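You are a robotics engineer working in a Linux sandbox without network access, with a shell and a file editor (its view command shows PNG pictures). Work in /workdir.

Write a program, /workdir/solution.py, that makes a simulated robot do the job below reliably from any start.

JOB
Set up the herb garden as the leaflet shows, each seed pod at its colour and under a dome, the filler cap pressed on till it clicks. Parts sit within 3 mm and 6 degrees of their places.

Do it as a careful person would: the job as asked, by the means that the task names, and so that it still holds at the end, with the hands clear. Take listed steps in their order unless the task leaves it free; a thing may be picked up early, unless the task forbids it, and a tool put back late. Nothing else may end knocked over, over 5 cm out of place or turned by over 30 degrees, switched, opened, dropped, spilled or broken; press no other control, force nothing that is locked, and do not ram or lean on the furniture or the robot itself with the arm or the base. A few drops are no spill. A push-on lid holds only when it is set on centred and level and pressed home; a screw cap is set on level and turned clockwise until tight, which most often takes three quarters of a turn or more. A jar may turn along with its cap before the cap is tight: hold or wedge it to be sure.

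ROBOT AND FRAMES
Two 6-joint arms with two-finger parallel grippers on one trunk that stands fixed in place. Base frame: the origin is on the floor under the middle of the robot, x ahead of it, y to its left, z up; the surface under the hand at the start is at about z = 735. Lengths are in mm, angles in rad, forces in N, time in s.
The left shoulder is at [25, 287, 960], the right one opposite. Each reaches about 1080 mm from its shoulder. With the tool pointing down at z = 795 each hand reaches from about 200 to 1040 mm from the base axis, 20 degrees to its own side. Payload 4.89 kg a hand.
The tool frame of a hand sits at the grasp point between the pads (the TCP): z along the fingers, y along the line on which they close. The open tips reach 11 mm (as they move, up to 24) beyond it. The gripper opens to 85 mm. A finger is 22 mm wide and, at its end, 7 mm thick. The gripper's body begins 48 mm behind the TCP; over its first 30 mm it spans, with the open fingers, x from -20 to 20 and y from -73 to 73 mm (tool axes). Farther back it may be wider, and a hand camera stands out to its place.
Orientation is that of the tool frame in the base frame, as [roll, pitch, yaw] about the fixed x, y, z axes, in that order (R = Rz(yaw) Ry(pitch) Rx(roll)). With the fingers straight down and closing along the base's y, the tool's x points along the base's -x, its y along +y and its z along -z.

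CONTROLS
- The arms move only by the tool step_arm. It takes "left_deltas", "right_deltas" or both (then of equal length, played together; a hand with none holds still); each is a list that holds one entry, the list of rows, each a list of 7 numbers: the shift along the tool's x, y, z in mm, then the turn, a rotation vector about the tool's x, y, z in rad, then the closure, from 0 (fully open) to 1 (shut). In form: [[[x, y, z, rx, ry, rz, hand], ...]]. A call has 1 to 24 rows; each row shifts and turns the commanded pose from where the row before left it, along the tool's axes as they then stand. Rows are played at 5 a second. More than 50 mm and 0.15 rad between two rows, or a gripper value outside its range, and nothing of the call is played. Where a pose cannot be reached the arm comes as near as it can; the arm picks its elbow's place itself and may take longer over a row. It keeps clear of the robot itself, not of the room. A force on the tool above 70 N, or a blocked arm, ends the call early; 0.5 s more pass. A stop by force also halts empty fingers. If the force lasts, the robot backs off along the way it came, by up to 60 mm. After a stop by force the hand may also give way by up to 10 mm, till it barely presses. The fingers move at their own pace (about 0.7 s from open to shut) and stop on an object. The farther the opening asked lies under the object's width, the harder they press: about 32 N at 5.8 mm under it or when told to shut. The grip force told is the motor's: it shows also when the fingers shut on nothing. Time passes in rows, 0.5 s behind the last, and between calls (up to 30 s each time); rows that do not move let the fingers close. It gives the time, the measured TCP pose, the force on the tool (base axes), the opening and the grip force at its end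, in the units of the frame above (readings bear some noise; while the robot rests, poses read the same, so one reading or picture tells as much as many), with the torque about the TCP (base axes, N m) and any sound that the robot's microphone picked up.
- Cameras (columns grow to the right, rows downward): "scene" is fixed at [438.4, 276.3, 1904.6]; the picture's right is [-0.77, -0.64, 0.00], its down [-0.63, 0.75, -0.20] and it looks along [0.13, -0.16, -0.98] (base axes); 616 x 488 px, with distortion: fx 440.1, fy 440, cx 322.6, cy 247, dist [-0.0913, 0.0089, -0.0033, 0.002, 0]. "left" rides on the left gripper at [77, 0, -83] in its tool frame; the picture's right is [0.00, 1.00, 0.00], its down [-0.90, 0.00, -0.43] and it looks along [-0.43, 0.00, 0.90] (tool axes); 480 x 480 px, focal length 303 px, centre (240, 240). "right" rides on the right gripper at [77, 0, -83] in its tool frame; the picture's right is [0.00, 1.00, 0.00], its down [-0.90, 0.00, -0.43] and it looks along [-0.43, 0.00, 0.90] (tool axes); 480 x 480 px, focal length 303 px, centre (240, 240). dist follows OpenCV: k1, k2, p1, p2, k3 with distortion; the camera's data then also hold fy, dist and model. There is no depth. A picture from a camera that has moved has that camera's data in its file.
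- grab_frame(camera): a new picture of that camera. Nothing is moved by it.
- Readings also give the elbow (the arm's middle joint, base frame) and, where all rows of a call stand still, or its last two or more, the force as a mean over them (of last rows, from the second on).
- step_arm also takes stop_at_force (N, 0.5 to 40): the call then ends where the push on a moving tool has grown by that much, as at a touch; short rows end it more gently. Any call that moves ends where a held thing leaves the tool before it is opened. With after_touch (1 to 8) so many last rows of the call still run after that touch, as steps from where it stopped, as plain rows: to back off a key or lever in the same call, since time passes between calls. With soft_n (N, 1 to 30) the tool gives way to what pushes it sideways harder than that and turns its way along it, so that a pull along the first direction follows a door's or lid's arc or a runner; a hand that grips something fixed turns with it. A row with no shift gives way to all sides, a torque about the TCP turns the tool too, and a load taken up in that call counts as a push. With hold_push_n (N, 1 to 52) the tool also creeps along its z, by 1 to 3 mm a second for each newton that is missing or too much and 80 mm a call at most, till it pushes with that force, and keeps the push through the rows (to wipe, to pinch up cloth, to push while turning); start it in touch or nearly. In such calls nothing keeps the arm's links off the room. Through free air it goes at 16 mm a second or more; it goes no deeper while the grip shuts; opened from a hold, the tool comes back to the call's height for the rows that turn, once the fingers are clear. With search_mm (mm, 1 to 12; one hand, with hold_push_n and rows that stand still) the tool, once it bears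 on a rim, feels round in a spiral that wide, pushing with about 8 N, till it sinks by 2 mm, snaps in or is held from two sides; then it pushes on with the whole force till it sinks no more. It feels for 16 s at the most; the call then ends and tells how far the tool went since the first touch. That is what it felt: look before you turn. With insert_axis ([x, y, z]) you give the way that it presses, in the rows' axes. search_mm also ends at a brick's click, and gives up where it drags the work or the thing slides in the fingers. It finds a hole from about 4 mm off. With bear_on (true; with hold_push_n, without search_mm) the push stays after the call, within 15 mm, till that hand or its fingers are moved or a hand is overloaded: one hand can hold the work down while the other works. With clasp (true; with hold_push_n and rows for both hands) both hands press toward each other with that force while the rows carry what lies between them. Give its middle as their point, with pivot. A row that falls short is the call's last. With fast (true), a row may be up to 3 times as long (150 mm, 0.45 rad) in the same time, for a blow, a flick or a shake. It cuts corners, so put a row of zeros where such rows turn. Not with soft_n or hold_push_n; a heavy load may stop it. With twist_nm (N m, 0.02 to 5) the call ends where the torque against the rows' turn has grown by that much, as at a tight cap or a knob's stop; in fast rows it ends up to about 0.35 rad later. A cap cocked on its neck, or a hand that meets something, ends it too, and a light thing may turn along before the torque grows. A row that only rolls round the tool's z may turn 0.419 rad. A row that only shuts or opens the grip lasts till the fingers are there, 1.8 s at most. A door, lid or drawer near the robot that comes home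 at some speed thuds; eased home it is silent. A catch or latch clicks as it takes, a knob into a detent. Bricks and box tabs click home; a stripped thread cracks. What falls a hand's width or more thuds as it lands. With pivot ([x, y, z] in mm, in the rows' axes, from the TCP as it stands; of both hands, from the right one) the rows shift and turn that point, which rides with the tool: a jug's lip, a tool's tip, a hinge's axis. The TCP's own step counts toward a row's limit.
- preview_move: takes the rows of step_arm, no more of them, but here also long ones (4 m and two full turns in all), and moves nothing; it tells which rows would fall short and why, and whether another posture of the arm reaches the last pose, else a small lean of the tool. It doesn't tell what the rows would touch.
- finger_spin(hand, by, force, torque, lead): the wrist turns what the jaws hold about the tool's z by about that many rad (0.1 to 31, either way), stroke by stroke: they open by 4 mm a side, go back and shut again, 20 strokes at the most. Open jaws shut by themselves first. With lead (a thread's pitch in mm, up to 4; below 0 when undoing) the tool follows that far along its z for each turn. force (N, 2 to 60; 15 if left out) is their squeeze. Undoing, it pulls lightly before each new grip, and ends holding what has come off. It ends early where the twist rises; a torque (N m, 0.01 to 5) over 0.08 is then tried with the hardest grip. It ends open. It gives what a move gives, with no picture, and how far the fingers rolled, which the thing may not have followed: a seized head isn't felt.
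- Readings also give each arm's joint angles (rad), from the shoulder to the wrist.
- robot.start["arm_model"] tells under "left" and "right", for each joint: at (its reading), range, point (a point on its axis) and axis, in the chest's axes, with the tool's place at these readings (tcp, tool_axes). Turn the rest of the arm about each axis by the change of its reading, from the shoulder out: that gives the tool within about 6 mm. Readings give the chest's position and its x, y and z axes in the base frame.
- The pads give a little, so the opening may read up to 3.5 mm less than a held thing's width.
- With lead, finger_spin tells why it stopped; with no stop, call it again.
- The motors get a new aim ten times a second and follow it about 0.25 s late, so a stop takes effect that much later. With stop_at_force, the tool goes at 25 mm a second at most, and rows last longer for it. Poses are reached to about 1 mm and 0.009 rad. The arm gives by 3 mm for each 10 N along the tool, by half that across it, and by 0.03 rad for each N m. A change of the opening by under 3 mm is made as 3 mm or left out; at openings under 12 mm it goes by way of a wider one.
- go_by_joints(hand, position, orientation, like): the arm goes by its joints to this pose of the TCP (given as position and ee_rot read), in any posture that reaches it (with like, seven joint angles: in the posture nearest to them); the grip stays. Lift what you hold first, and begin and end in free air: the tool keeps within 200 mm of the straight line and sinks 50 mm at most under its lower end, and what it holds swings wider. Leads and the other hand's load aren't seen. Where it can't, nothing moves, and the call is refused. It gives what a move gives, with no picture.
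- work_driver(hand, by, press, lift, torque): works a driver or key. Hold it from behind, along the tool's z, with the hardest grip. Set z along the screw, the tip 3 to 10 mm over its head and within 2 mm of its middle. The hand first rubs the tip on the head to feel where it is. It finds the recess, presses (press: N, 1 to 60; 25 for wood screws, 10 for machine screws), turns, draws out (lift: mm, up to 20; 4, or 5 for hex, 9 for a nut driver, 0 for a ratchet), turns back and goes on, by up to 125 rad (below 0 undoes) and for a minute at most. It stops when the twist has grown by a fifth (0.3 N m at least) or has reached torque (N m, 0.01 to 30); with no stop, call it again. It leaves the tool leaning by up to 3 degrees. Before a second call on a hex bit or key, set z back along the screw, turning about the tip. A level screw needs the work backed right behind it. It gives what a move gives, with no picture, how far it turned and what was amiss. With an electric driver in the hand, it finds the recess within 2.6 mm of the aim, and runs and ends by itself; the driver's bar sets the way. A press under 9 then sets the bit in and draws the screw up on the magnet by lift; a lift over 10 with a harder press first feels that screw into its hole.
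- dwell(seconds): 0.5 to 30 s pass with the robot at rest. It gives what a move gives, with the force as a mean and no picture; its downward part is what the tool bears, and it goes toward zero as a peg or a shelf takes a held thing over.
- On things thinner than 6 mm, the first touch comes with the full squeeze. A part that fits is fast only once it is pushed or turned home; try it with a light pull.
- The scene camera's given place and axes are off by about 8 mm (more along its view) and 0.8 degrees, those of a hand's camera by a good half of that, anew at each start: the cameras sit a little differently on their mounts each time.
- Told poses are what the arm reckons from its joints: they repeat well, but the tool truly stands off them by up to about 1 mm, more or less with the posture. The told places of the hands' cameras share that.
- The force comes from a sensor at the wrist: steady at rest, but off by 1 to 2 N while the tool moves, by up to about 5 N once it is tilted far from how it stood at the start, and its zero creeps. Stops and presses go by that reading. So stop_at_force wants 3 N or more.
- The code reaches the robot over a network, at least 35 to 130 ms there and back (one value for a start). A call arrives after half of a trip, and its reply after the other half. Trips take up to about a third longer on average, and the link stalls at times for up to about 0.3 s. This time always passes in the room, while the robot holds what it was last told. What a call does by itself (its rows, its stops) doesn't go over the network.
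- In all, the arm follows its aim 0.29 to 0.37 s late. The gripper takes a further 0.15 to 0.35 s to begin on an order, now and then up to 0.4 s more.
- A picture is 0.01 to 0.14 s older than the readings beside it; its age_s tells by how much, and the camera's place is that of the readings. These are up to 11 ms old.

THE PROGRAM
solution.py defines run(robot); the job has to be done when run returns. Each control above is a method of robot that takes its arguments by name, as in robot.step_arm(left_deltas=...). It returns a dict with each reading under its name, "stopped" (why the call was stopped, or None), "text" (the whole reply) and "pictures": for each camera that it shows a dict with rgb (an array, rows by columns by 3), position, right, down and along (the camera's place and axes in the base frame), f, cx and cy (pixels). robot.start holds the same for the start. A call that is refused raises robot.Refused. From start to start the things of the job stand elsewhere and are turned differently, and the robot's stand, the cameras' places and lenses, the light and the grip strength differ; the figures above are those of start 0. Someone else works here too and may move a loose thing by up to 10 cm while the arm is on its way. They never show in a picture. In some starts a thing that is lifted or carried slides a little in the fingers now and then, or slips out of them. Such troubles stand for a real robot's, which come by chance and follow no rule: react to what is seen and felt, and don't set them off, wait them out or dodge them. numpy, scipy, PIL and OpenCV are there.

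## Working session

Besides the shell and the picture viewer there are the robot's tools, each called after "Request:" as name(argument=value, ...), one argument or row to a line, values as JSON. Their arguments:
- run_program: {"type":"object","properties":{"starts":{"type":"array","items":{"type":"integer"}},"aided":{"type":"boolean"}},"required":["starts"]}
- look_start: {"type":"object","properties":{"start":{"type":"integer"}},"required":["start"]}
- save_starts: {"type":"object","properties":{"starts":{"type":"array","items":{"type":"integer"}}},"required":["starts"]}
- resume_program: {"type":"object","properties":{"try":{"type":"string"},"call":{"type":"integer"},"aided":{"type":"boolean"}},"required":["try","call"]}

Start 0 reads:
time: 0.0
left_position: [538.6, 154.2, 1012.4]
left_ee_rot: [3.142, 0.0, -3.14]
left_contact_force: [0.0, 0.0, 0.0]
left_moment: [0.0, 0.0, 0.0]
left_grip_width: 85.3
left_grasp_force: 0.1
left_joint angles: [0.26, 0.141, 0.0, 1.759, 1.899, 1.571, 0.26]
left_elbow: [116.1, 397.9, 1381.0]
right_position: [509.1, -235.3, 1064.6]
right_ee_rot: [-3.141, 0.002, -3.141]
right_contact_force: [0.0, 0.0, 0.0]
right_moment: [0.0, 0.0, 0.0]
right_grip_width: 85.3
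right_grasp_force: 0.0
right_joint angles: [0.11, -0.042, 0.0, 1.813, 1.772, 1.571, 0.11]
right_elbow: [41.9, -415.0, 1385.0]
chest position: [-0.1, 0.0, 960.0]
chest axes: [[1.0, 0.0, 0.0], [0.0, 1.0, 0.0], [0.0, 0.0, 1.0]]
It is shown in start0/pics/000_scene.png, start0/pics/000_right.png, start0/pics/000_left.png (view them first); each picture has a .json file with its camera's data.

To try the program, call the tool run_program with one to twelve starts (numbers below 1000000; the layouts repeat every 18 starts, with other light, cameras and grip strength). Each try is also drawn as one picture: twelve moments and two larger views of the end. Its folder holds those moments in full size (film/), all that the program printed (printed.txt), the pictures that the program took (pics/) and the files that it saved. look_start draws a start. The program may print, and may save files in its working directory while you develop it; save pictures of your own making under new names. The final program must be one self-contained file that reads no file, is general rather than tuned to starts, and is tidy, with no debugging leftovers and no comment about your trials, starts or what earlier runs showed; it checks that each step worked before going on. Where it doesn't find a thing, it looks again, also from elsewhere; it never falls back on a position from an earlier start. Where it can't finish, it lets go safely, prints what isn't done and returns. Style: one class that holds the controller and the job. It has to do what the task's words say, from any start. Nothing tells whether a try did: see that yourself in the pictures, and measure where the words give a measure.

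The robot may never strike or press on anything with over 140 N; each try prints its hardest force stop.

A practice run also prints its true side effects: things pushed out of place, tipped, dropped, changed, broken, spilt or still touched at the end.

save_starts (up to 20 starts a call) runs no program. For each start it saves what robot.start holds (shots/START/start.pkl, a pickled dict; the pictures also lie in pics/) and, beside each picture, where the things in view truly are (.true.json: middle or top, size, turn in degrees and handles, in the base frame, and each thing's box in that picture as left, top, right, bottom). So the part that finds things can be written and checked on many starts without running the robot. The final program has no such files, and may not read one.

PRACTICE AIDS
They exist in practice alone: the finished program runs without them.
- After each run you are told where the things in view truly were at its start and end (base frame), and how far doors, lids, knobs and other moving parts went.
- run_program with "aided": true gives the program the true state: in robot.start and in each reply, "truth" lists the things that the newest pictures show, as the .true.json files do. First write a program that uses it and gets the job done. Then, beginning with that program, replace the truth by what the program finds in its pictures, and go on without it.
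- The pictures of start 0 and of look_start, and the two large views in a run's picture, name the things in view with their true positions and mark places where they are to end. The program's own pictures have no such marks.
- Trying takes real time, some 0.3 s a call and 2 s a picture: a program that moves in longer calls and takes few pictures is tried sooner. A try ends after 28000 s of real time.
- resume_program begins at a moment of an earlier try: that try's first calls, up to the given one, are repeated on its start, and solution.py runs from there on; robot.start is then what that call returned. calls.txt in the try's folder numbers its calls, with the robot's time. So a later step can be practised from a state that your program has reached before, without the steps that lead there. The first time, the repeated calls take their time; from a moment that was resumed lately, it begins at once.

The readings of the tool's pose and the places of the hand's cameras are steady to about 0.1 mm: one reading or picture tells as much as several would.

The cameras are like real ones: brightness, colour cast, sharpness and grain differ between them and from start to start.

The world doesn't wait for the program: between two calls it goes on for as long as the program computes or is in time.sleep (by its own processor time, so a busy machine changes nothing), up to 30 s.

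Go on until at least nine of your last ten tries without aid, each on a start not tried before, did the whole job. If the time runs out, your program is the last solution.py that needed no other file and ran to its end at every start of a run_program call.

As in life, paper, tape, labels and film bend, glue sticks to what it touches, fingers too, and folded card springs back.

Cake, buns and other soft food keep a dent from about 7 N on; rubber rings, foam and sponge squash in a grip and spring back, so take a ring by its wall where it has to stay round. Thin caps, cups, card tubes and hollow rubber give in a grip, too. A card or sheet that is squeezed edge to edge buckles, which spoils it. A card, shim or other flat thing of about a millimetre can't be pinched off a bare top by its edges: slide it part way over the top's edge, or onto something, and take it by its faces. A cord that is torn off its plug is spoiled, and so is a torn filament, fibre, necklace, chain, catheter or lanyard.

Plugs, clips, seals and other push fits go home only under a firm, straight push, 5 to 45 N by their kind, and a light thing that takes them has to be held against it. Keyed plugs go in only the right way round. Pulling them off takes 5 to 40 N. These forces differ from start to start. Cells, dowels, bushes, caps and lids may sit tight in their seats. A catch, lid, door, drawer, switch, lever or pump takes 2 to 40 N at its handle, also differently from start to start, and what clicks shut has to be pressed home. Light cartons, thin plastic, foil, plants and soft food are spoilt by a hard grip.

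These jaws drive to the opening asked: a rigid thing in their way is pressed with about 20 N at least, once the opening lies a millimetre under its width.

```bash
cd /workdir; ls -laR . | head -50; cat start0/pics/*.json
```

```text
.:
total 16
drwxr-xr-x  4 agent agent 4096 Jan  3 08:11 .
drwxr-xr-x 22 root  root  4096 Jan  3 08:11 ..
drwxr-xr-x  2 agent agent 4096 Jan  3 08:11 pics
drwxr-xr-x  3 agent agent 4096 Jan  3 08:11 start0

./pics:
total 8
drwxr-xr-x 2 agent agent 4096 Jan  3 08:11 .
drwxr-xr-x 4 agent agent 4096 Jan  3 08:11 ..

./start0:
total 12
drwxr-xr-x 3 agent agent 4096 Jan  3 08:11 .
drwxr-xr-x 4 agent agent 4096 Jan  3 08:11 ..
drwxr-xr-x 2 agent agent 4096 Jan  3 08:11 pics

./start0/pics:
total 1064
drwxr-xr-x 2 agent agent   4096 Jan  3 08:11 .
drwxr-xr-x 3 agent agent   4096 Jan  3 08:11 ..
-rw-r--r-- 1 agent agent    193 Jan  1  1970 000_left.json
-rw-r--r-- 1 agent agent 324238 Jan  1  1970 000_left.png
-rw-r--r-- 1 agent agent    196 Jan  1  1970 000_right.json
-rw-r--r-- 1 agent agent 282539 Jan  1  1970 000_right.png
-rw-r--r-- 1 agent agent    273 Jan  1  1970 000_scene.json
-rw-r--r-- 1 agent agent 455776 Jan  1  1970 000_scene.png
{"position": [461.2, 154.5, 1095.3], "right": [-0.0017, 1.0, -0.002], "down": [0.9027, 0.0024, 0.4303], "along": [0.4303, -0.001, -0.9028], "f": 303.2, "cx": 240.0, "cy": 240.0, "age_s": 0.038}{"position": [431.6, -234.6, 1148.4], "right": [-0.0008, 1.0, -0.0016], "down": [0.9022, 0.0014, 0.4314], "along": [0.4314, -0.0012, -0.9022], "f": 303.2, "cx": 240.0, "cy": 240.0, "age_s": 0.025}{"position": [438.4, 276.3, 1904.6], "right": [-0.7673, -0.6413, 0.0], "down": [-0.6278, 0.7512, -0.204], "along": [0.1308, -0.1566, -0.979], "f": 440.1, "cx": 322.6, "cy": 247.0, "fy": 440.0, "dist": [-0.0913, 0.0089, -0.0033,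 0.002, 0], "model": "radial", "age_s": 0.083}
```

View /workdir/start0/pics/000_scene.png

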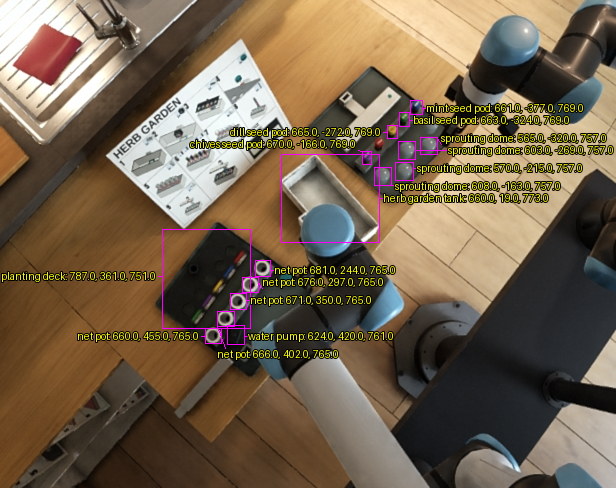

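View /workdir/start0/pics/000_right.png

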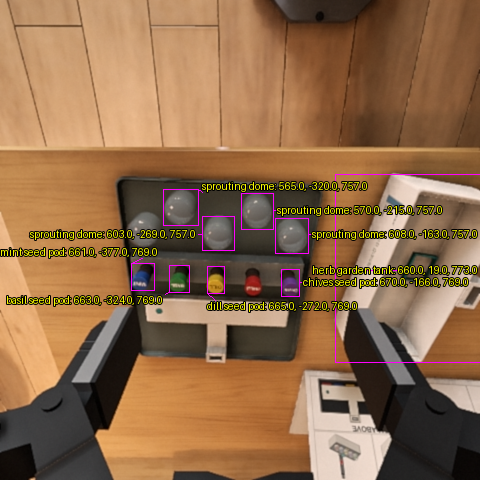

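View /workdir/start0/pics/000_left.png

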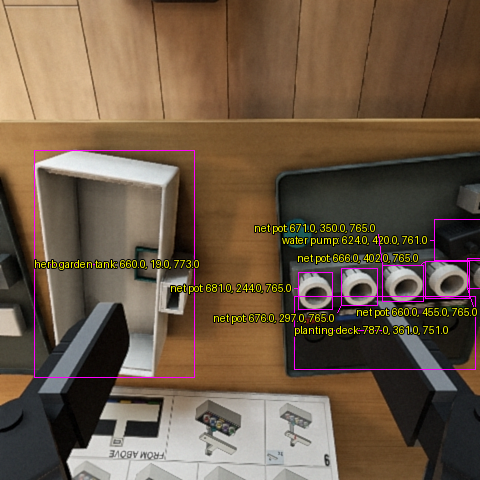

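Request:
save_starts(
  starts=[0,1,2,3,4,5,6,7,8,9,10,11,12,13,14,15,16,17],
)

```text
shots/0: start.pkl, pics/000_scene.true.json, pics/000_right.true.json, pics/000_left.true.json
shots/1: start.pkl, pics/000_scene.true.json, pics/000_right.true.json, pics/000_left.true.json
shots/2: start.pkl, pics/000_scene.true.json, pics/000_right.true.json, pics/000_left.true.json
shots/3: start.pkl, pics/000_scene.true.json, pics/000_right.true.json, pics/000_left.true.json
shots/4: start.pkl, pics/000_scene.true.json, pics/000_right.true.json, pics/000_left.true.json
shots/5: start.pkl, pics/000_scene.true.json, pics/000_right.true.json, pics/000_left.true.json
shots/6: start.pkl, pics/000_scene.true.json, pics/000_right.true.json, pics/000_left.true.json
shots/7: start.pkl, pics/000_scene.true.json, pics/000_right.true.json, pics/000_left.true.json
shots/8: start.pkl, pics/000_scene.true.json, pics/000_right.true.json, pics/000_left.true.json
shots/9: start.pkl, pics/000_scene.true.json, pics/000_right.true.json, pics/000_left.true.json
shots/10: start.pkl, pics/000_scene.true.json, pics/000_right.true.json, pics/000_left.true.json
shots/11: start.pkl, pics/000_scene.true.json, pics/000_right.true.json, pics/000_left.true.json
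shots/12: start.pkl, pics/000_scene.true.json, pics/000_right.true.json, pics/000_left.true.json
shots/13: start.pkl, pics/000_scene.true.json, pics/000_right.true.json, pics/000_left.true.json
shots/14: start.pkl, pics/000_scene.true.json, pics/000_right.true.json, pics/000_left.true.json
shots/15: start.pkl, pics/000_scene.true.json, pics/000_right.true.json, pics/000_left.true.json
shots/16: start.pkl, pics/000_scene.true.json, pics/000_right.true.json, pics/000_left.true.json
shots/17: start.pkl, pics/000_scene.true.json, pics/000_right.true.json, pics/000_left.true.json
```

```bash
cd /workdir; ls -R shots | head -40; cat shots/0/pics/*scene*.true.json; nproc; free -g; python3 -c "import cv2,scipy,numpy;print(cv2.__version__,scipy.__version__,numpy.__version__)"; pip list 2>/dev/null
```

```text
shots:
0
1
10
11
12
13
14
15
16
17
2
3
4
5
6
7
8
9

shots/0:
pics
start.pkl

shots/0/pics:
000_left.json
000_left.png
000_left.true.json
000_right.json
000_right.png
000_right.true.json
000_scene.json
000_scene.png
000_scene.true.json

shots/1:
pics
start.pkl

shots/1/pics:
{"time_s": 0.0, "things": [{"name": "herb garden tank", "centre": [660.0, 19.0, 773.0], "size": [260.0, 147.0, 76.0], "yaw": -10.0, "tilt": 0, "foot_top_z": [735.0, 811.0], "box": [281, 154, 379, 242]}, {"name": "water pump", "centre": [624.0, 420.0, 761.0], "size": [40.0, 30.0, 44.0], "yaw": 112.0, "tilt": 0, "foot_top_z": [739.0, 783.0], "box": [227, 325, 244, 344]}, {"name": "planting deck", "centre": [787.0, 361.0, 751.0], "size": [250.0, 110.0, 24.0], "yaw": -84.0, "tilt": 0, "foot_top_z": [739.0, 763.0], "box": [162, 229, 250, 328]}, {"name": "net pot", "centre": [660.0, 455.0, 765.0], "size": [38.0, 36.0, 52.0], "yaw": -84.0, "tilt": 0, "foot_top_z": [739.0, 791.0], "box": [205, 328, 221, 343]},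 {"name": "basil seed pod", "centre": [663.0, -324.0, 769.0], "size": [23.0, 23.0, 60.0], "yaw": -92.0, "tilt": 0, "foot_top_z": [739.0, 799.0], "box": [399, 112, 409, 126]}, {"name": "sprouting dome", "centre": [608.0, -163.0, 757.0], "size": [46.0, 46.0, 36.0], "yaw": -92.0, "tilt": 0, "foot_top_z": [739.0, 775.0], "box": [374, 167, 391, 185]}, {"name": "net pot", "centre": [666.0, 402.0, 765.0], "size": [38.0, 36.0, 52.0], "yaw": -84.0, "tilt": 0, "foot_top_z": [739.0, 791.0], "box": [217, 311, 234, 326]}, {"name": "chives seed pod", "centre": [670.0, -166.0, 769.0], "size": [23.0, 23.0, 60.0], "yaw": -92.0, "tilt": 0, "foot_top_z": [739.0, 799.0], "box": [362, 151, 371, 164]}, {"name": "sprouting dome", "centre": [570.0, -215.0, 757.0], "size": [46.0, 46.0, 36.0], "yaw": -92.0, "tilt": 0, "foot_top_z": [739.0, 775.0], "box": [395, 162, 413, 180]}, {"name": "net pot", "centre": [671.0, 350.0, 765.0], "size": [38.0, 36.0, 52.0], "yaw": -84.0, "tilt": 0, "foot_top_z": [739.0, 791.0], "box": [230, 293, 246, 309]}, {"name": "dill seed pod", "centre": [665.0, -272.0, 769.0], "size": [23.0, 23.0, 60.0], "yaw": -92.0, "tilt": 0, "foot_top_z": [739.0, 799.0], "box": [387, 125, 397, 138]}, {"name": "sprouting dome", "centre": [603.0, -269.0, 757.0], "size": [46.0, 46.0, 36.0], "yaw": -92.0, "tilt": 0, "foot_top_z": [739.0, 775.0], "box": [398, 141, 415, 159]}, {"name": "net pot", "centre": [676.0, 297.0, 765.0], "size": [38.0, 36.0, 52.0], "yaw": -84.0, "tilt": 0, "foot_top_z": [739.0, 791.0], "box": [242, 277, 258, 292]}, {"name": "mint seed pod", "centre": [661.0, -377.0, 769.0], "size": [23.0, 23.0, 60.0], "yaw": -92.0, "tilt": 0, "foot_top_z": [739.0, 799.0], "box": [410, 100, 422, 114]}, {"name": "sprouting dome", "centre": [565.0, -320.0, 757.0], "size": [46.0, 46.0, 36.0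], "yaw": -92.0, "tilt": 0, "foot_top_z": [739.0, 775.0], "box": [420, 137, 437, 154]}, {"name": "net pot", "centre": [681.0, 244.0, 765.0], "size": [38.0, 36.0, 52.0], "yaw": -84.0, "tilt": 0, "foot_top_z": [739.0, 791.0], "box": [255, 260, 270, 276]}]}2
               total        used        free      shared  buff/cache   available
Mem:               3           0           3           0           0           3
Swap:              0           0           0
4.12.0 1.16.1 2.3.5
```

```bash
cd /workdir; cat > tr.py <<'E'
import json,sys,glob
for s in sys.argv[1:]:
    print('== start',s)
    seen={}
    for c in ['scene','left','right']:
        d=json.load(open(f'shots/{s}/pics/000_{c}.true.json'))
        ex={k:v for k,v in d.items() if k not in('things','time_s')}
        if ex: print(ex)
        for t in d['things']:
            t=dict(t); t.pop('box',None)
            seen[json.dumps(t)]=t
    for t in sorted(seen.values(),key=lambda t:t['name']): print('  ',*t.values())
E
python3 tr.py 0 1 2 3 4 5; python3 -c "
import pickle
d=pickle.load(open('shots/0/start.pkl','rb'))
for k,v in d.items():
    if k!='pictures': print(k,v)
for k,v in d['pictures'].items(): print(k,{a:b for a,b in v.items() if a!='rgb'})
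"
python3 -c "
from PIL import Image
for k in range(3):
    M=Image.new('RGB',(616*3,488*2))
    for i in range(6): M.paste(Image.open(f'shots/{k*6+i}/pics/000_scene.png'),(616*(i%3),488*(i//3)))
    M.save(f'/tmp/m{k}.png')
"
```

```text
== start 0
   basil seed pod [663.0, -324.0, 769.0] [23.0, 23.0, 60.0] -92.0 0 [739.0, 799.0]
   chives seed pod [670.0, -166.0, 769.0] [23.0, 23.0, 60.0] -92.0 0 [739.0, 799.0]
   dill seed pod [665.0, -272.0, 769.0] [23.0, 23.0, 60.0] -92.0 0 [739.0, 799.0]
   herb garden tank [660.0, 19.0, 773.0] [260.0, 147.0, 76.0] -10.0 0 [735.0, 811.0]
   mint seed pod [661.0, -377.0, 769.0] [23.0, 23.0, 60.0] -92.0 0 [739.0, 799.0]
   net pot [660.0, 455.0, 765.0] [38.0, 36.0, 52.0] -84.0 0 [739.0, 791.0]
   net pot [666.0, 402.0, 765.0] [38.0, 36.0, 52.0] -84.0 0 [739.0, 791.0]
   net pot [671.0, 350.0, 765.0] [38.0, 36.0, 52.0] -84.0 0 [739.0, 791.0]
   net pot [676.0, 297.0, 765.0] [38.0, 36.0, 52.0] -84.0 0 [739.0, 791.0]
   net pot [681.0, 244.0, 765.0] [38.0, 36.0, 52.0] -84.0 0 [739.0, 791.0]
   planting deck [787.0, 361.0, 751.0] [250.0, 110.0, 24.0] -84.0 0 [739.0, 763.0]
   sprouting dome [608.0, -163.0, 757.0] [46.0, 46.0, 36.0] -92.0 0 [739.0, 775.0]
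   sprouting dome [570.0, -215.0, 757.0] [46.0, 46.0, 36.0] -92.0 0 [739.0, 775.0]
   sprouting dome [603.0, -269.0, 757.0] [46.0, 46.0, 36.0] -92.0 0 [739.0, 775.0]
   sprouting dome [565.0, -320.0, 757.0] [46.0, 46.0, 36.0] -92.0 0 [739.0, 775.0]
   water pump [624.0, 420.0, 761.0] [40.0, 30.0, 44.0] 112.0 0 [739.0, 783.0]
== start 1
   basil seed pod [722.0, -385.0, 769.0] [23.0, 23.0, 60.0] -88.0 0 [739.0, 799.0]
   chives seed pod [716.0, -227.0, 769.0] [23.0, 23.0, 60.0] -88.0 0 [739.0, 799.0]
   dill seed pod [720.0, -332.0, 769.0] [23.0, 23.0, 60.0] -88.0 0 [739.0, 799.0]
   herb garden tank [699.0, -7.0, 773.0] [260.0, 147.0, 76.0] 173.0 0 [735.0, 811.0]
   mint seed pod [725.0, -438.0, 769.0] [23.0, 23.0, 60.0] -88.0 0 [739.0, 799.0]
   net pot [735.0, 413.0, 765.0] [38.0, 36.0, 52.0] -91.0 0 [739.0, 791.0]
   net pot [734.0, 360.0, 765.0] [38.0, 36.0, 52.0] -91.0 0 [739.0, 791.0]
   net pot [732.0, 307.0, 765.0] [38.0, 36.0, 52.0] -91.0 0 [739.0, 791.0]
   net pot [618.0, 410.0, 765.0] [38.0, 36.0, 52.0] 89.0 0 [739.0, 791.0]
   net pot [730.0, 202.0, 765.0] [38.0, 36.0, 52.0] -91.0 0 [739.0, 791.0]
   planting deck [849.0, 304.0, 751.0] [250.0, 110.0, 24.0] -91.0 0 [739.0, 763.0]
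   sprouting dome [654.0, -229.0, 757.0] [46.0, 46.0, 36.0] -88.0 0 [739.0, 775.0]
   sprouting dome [620.0, -283.0, 757.0] [46.0, 46.0, 36.0] -88.0 0 [739.0, 775.0]
   sprouting dome [658.0, -335.0, 757.0] [46.0, 46.0, 36.0] -88.0 0 [739.0, 775.0]
   sprouting dome [625.0, -389.0, 757.0] [46.0, 46.0, 36.0] -88.0 0 [739.0, 775.0]
   water pump [637.0, 356.0, 761.0] [40.0, 30.0, 44.0] -4.0 0 [739.0, 783.0]
== start 2
   basil seed pod [709.0, -288.0, 769.0] [23.0, 23.0, 60.0] -93.0 0 [739.0, 799.0]
   chives seed pod [716.0, -130.0, 769.0] [23.0, 23.0, 60.0] -93.0 0 [739.0, 799.0]
   dill seed pod [712.0, -235.0, 769.0] [23.0, 23.0, 60.0] -93.0 0 [739.0, 799.0]
   herb garden tank [781.0, 80.0, 773.0] [260.0, 147.0, 76.0] -89.0 0 [735.0, 811.0]
   mint seed pod [707.0, -341.0, 769.0] [23.0, 23.0, 60.0] -93.0 0 [739.0, 799.0]
   net pot [718.0, 485.0, 765.0] [38.0, 36.0, 52.0] -91.0 0 [739.0, 791.0]
   net pot [717.0, 432.0, 765.0] [38.0, 36.0, 52.0] -91.0 0 [739.0, 791.0]
   net pot [716.0, 379.0, 765.0] [38.0, 36.0, 52.0] -91.0 0 [739.0, 791.0]
   net pot [715.0, 327.0, 765.0] [38.0, 36.0, 52.0] -91.0 0 [739.0, 791.0]
   net pot [713.0, 274.0, 765.0] [38.0, 36.0, 52.0] -91.0 0 [739.0, 791.0]
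   planting deck [833.0, 377.0, 751.0] [250.0, 110.0, 24.0] -91.0 0 [739.0, 763.0]
   sprouting dome [654.0, -127.0, 757.0] [46.0, 46.0, 36.0] -93.0 0 [739.0, 775.0]
   sprouting dome [616.0, -178.0, 757.0] [46.0, 46.0, 36.0] -93.0 0 [739.0, 775.0]
   sprouting dome [650.0, -232.0, 757.0] [46.0, 46.0, 36.0] -93.0 0 [739.0, 775.0]
   sprouting dome [611.0, -283.0, 757.0] [46.0, 46.0, 36.0] -93.0 0 [739.0, 775.0]
   water pump [644.0, 387.0, 761.0] [40.0, 30.0, 44.0] -16.0 0 [739.0, 783.0]
== start 3
   basil seed pod [396.0, -366.0, 769.0] [23.0, 23.0, 60.0] -150.0 0 [739.0, 799.0]
   chives seed pod [434.0, -208.0, 769.0] [23.0, 23.0, 60.0] -92.0 0 [739.0, 799.0]
   dill seed pod [430.0, -314.0, 769.0] [23.0, 23.0, 60.0] -92.0 0 [739.0, 799.0]
   herb garden tank [433.0, -10.0, 773.0] [260.0, 147.0, 76.0] -82.0 0 [735.0, 811.0]
   mint seed pod [426.0, -419.0, 769.0] [23.0, 23.0, 60.0] -92.0 0 [739.0, 799.0]
   net pot [360.0, 439.0, 759.0] [38.0, 36.0, 52.0] -126.0 71 [726.0, 791.0]
   net pot [412.0, 363.0, 765.0] [38.0, 36.0, 52.0] -92.0 0 [739.0, 791.0]
   net pot [410.0, 310.0, 765.0] [38.0, 36.0, 52.0] -92.0 0 [739.0, 791.0]
   net pot [408.0, 258.0, 765.0] [38.0, 36.0, 52.0] -92.0 0 [739.0, 791.0]
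   net pot [405.0, 205.0, 765.0] [38.0, 36.0, 52.0] -92.0 0 [739.0, 791.0]
   planting deck [527.0, 306.0, 751.0] [250.0, 110.0, 24.0] -92.0 0 [739.0, 763.0]
   sprouting dome [372.0, -206.0, 757.0] [46.0, 46.0, 36.0] -92.0 0 [739.0, 775.0]
   sprouting dome [334.0, -257.0, 757.0] [46.0, 46.0, 36.0] -92.0 0 [739.0, 775.0]
   sprouting dome [368.0, -311.0, 757.0] [46.0, 46.0, 36.0] -92.0 0 [739.0, 775.0]
   sprouting dome [330.0, -363.0, 757.0] [46.0, 46.0, 36.0] -92.0 0 [739.0, 775.0]
   water pump [297.0, 339.0, 761.0] [40.0, 30.0, 44.0] -70.0 0 [739.0, 783.0]
== start 4
   basil seed pod [571.0, -328.0, 769.0] [23.0, 23.0, 60.0] -88.0 0 [739.0, 799.0]
   chives seed pod [595.0, -174.0, 769.0] [23.0, 23.0, 60.0] -164.0 0 [739.0, 799.0]
   dill seed pod [569.0, -275.0, 769.0] [23.0, 23.0, 60.0] -88.0 0 [739.0, 799.0]
   herb garden tank [617.0, 36.0, 773.0] [260.0, 147.0, 76.0] -90.0 0 [735.0, 811.0]
   mint seed pod [573.0, -381.0, 769.0] [23.0, 23.0, 60.0] -88.0 0 [739.0, 799.0]
   net pot [571.0, 468.0, 765.0] [38.0, 36.0, 52.0] -88.0 0 [739.0, 791.0]
   net pot [526.0, 452.0, 755.0] [38.0, 36.0, 52.0] -16.0 81 [727.0, 782.0]
   net pot [573.0, 362.0, 765.0] [38.0, 36.0, 52.0] -89.0 2 [739.0, 792.0]
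   net pot [575.0, 310.0, 765.0] [38.0, 36.0, 52.0] -88.0 0 [739.0, 791.0]
   net pot [577.0, 257.0, 765.0] [38.0, 36.0, 52.0] -88.0 0 [739.0, 791.0]
   planting deck [691.0, 366.0, 751.0] [250.0, 110.0, 24.0] -88.0 0 [739.0, 763.0]
   sprouting dome [503.0, -172.0, 757.0] [46.0, 46.0, 36.0] -88.0 0 [739.0, 775.0]
   sprouting dome [469.0, -226.0, 757.0] [46.0, 46.0, 36.0] -88.0 0 [739.0, 775.0]
   sprouting dome [507.0, -278.0, 757.0] [46.0, 46.0, 36.0] -88.0 0 [739.0, 775.0]
   sprouting dome [473.0, -332.0, 757.0] [46.0, 46.0, 36.0] -88.0 0 [739.0, 775.0]
   water pump [464.0, 372.0, 761.0] [40.0, 30.0, 44.0] 6.0 0 [739.0, 783.0]
== start 5
   basil seed pod [772.0, -336.0, 769.0] [23.0, 23.0, 60.0] -89.0 0 [739.0, 799.0]
   chives seed pod [768.0, -177.0, 769.0] [23.0, 23.0, 60.0] -89.0 0 [739.0, 799.0]
   dill seed pod [771.0, -283.0, 769.0] [23.0, 23.0, 60.0] -89.0 0 [739.0, 799.0]
   herb garden tank [810.0, 34.0, 773.0] [260.0, 147.0, 76.0] -89.0 0 [735.0, 811.0]
   mint seed pod [773.0, -388.0, 769.0] [23.0, 23.0, 60.0] -89.0 0 [739.0, 799.0]
   net pot [721.0, 466.0, 765.0] [38.0, 36.0, 52.0] -20.0 0 [739.0, 791.0]
   net pot [773.0, 398.0, 765.0] [38.0, 36.0, 52.0] -84.0 0 [739.0, 791.0]
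   net pot [779.0, 345.0, 765.0] [38.0, 36.0, 52.0] -84.0 0 [739.0, 791.0]
   net pot [784.0, 293.0, 765.0] [38.0, 36.0, 52.0] -84.0 0 [739.0, 791.0]
   net pot [790.0, 240.0, 765.0] [38.0, 36.0, 52.0] -84.0 0 [739.0, 791.0]
   planting deck [895.0, 358.0, 751.0] [250.0, 110.0, 24.0] -84.0 0 [739.0, 763.0]
   sprouting dome [706.0, -179.0, 757.0] [46.0, 46.0, 36.0] -89.0 0 [739.0, 775.0]
   sprouting dome [671.0, -232.0, 757.0] [46.0, 46.0, 36.0] -89.0 0 [739.0, 775.0]
   sprouting dome [709.0, -284.0, 757.0] [46.0, 46.0, 36.0] -89.0 0 [739.0, 775.0]
   sprouting dome [674.0, -338.0, 757.0] [46.0, 46.0, 36.0] -89.0 0 [739.0, 775.0]
   water pump [713.0, 394.0, 761.0] [40.0, 30.0, 44.0] 169.0 0 [739.0, 783.0]
stopped None
text time: 0.0
left_position: [538.6, 154.2, 1012.4]
left_ee_rot: [3.142, 0.0, -3.14]
left_contact_force: [0.0, 0.0, 0.0]
left_moment: [0.0, 0.0, 0.0]
left_grip_width: 85.3
left_grasp_force: 0.1
left_joint angles: [0.26, 0.141, 0.0, 1.759, 1.899, 1.571, 0.26]
left_elbow: [116.1, 397.9, 1381.0]
right_position: [509.1, -235.3, 1064.6]
right_ee_rot: [-3.141, 0.002, -3.141]
right_contact_force: [0.0, 0.0, 0.0]
right_moment: [0.0, 0.0, 0.0]
right_grip_width: 85.3
right_grasp_force: 0.0
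right_joint angles: [0.11, -0.042, 0.0, 1.813, 1.772, 1.571, 0.11]
right_elbow: [41.9, -415.0, 1385.0]
chest position: [-0.1, 0.0, 960.0]
chest axes: [[1.0, 0.0, 0.0], [0.0, 1.0, 0.0], [0.0, 0.0, 1.0]]
time 0.0
left_position [538.6, 154.2, 1012.4]
left_ee_rot [3.142, 0.0, -3.14]
left_contact_force [0.0, 0.0, 0.0]
left_moment [0.0, 0.0, 0.0]
left_grip_width 85.3
left_grasp_force 0.1
left_joint angles [0.26, 0.141, 0.0, 1.759, 1.899, 1.571, 0.26]
left_elbow [116.1, 397.9, 1381.0]
right_position [509.1, -235.3, 1064.6]
right_ee_rot [-3.141, 0.002, -3.141]
right_contact_force [0.0, 0.0, 0.0]
right_moment [0.0, 0.0, 0.0]
right_grip_width 85.3
right_grasp_force 0.0
right_joint angles [0.11, -0.042, 0.0, 1.813, 1.772, 1.571, 0.11]
right_elbow [41.9, -415.0, 1385.0]
chest position [-0.1, 0.0, 960.0]
chest axes [[1.0, 0.0, 0.0], [0.0, 1.0, 0.0], [0.0, 0.0, 1.0]]
arm_model {'left': {'at': [0.25936, 0.14067, 0.0, 1.75842, 1.89927, 1.57027, 0.2604], 'range': [[-2.96706, 2.96706], [-1.65806, 1.95477], [0.0, 0.0], [0.03491, 2.86234], [-1.15192, 4.76475], [-2.96706, 2.96706], [-3.05433, 3.05433]], 'point': [[60.0, 420.0, 0.0], [24.6, 286.6, 0.0], [24.6, 286.6, 0.0], [115.8, 398.0, 420.8], [474.5, 302.8, 294.4], [441.9, 180.0, 294.4], [538.6, 154.3, 194.4]], 'axis': [[0.0, 0.0, -1.0], [0.2564, 0.9666, 0.0], [0.0, 0.0, 0.0], [0.2564, 0.9666, 0.0], [-0.2564, -0.9666, 0.0], [0.9666, -0.2564, 0.0002], [-0.0001, 0.0007, 1.0]], 'slides': [False, False, False, False, False, False, False], 'tcp': [538.6, 154.2, 52.4], 'tool_axes': [[-1.0, -0.0011, -0.0001], [-0.0011, 1.0, -0.0007], [0.0001, -0.0007, -1.0]]}, 'right': {'at': [0.11065, -0.04171, 0.0, 1.81305, 1.77238, 1.5708, 0.11048], 'range': [[-2.96706, 2.96706], [-1.65806, 1.95477], [0.0, 0.0], [0.03491, 2.86234], [-1.15192, 4.76475], [-2.96706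, 2.96706], [-3.05433, 3.05433]], 'point': [[60.0, -420.0, 0.0], [44.8, -282.8, 0.0], [44.8, -282.8, 0.0], [41.6, -415.0, 424.6], [423.4, -372.6, 346.6], [409.4, -246.4, 346.6], [508.9, -235.3, 246.7]], 'axis': [[0.0, 0.0, 1.0], [-0.1104, 0.9939, 0.0], [0.0, 0.0, 0.0], [-0.1104, 0.9939, 0.0], [0.1104, -0.9939, 0.0], [-0.9939, -0.1104, -0.0011], [0.0011, 0.0002, -1.0]], 'slides': [False, False, False, False, False, False, False], 'tcp': [509.0, -235.3, 104.6], 'tool_axes': [[-1.0, -0.0003, -0.0011], [-0.0003, 1.0, 0.0002], [0.0011, 0.0002, -1.0]]}}
scene {'position': array([ 438.4,  276.3, 1904.6]), 'right': array([-0.7673, -0.6413,  0.    ]), 'down': array([-0.6278,  0.7512, -0.204 ]), 'along': array([ 0.1308, -0.1566, -0.979 ]), 'f': 440.1, 'cx': 322.6, 'cy': 247.0, 'fy': 440.0, 'dist': array([-0.0913,  0.0089, -0.0033,  0.002 ,  0.    ]), 'model': 'radial', 'age_s': 0.083}
right {'position': array([ 431.6, -234.6, 1148.4]), 'right': array([-8.0e-04,  1.0e+00, -1.6e-03]), 'down': array([0.9022, 0.0014, 0.4314]), 'along': array([ 0.4314, -0.0012, -0.9022]), 'f': 303.2, 'cx': 240.0, 'cy': 240.0, 'age_s': 0.025}
left {'position': array([ 461.2,  154.5, 1095.3]), 'right': array([-0.0017,  1.    , -0.002 ]), 'down': array([0.9027, 0.0024, 0.4303]), 'along': array([ 0.4303, -0.001 , -0.9028]), 'f': 303.2, 'cx': 240.0, 'cy': 240.0, 'age_s': 0.038}
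```

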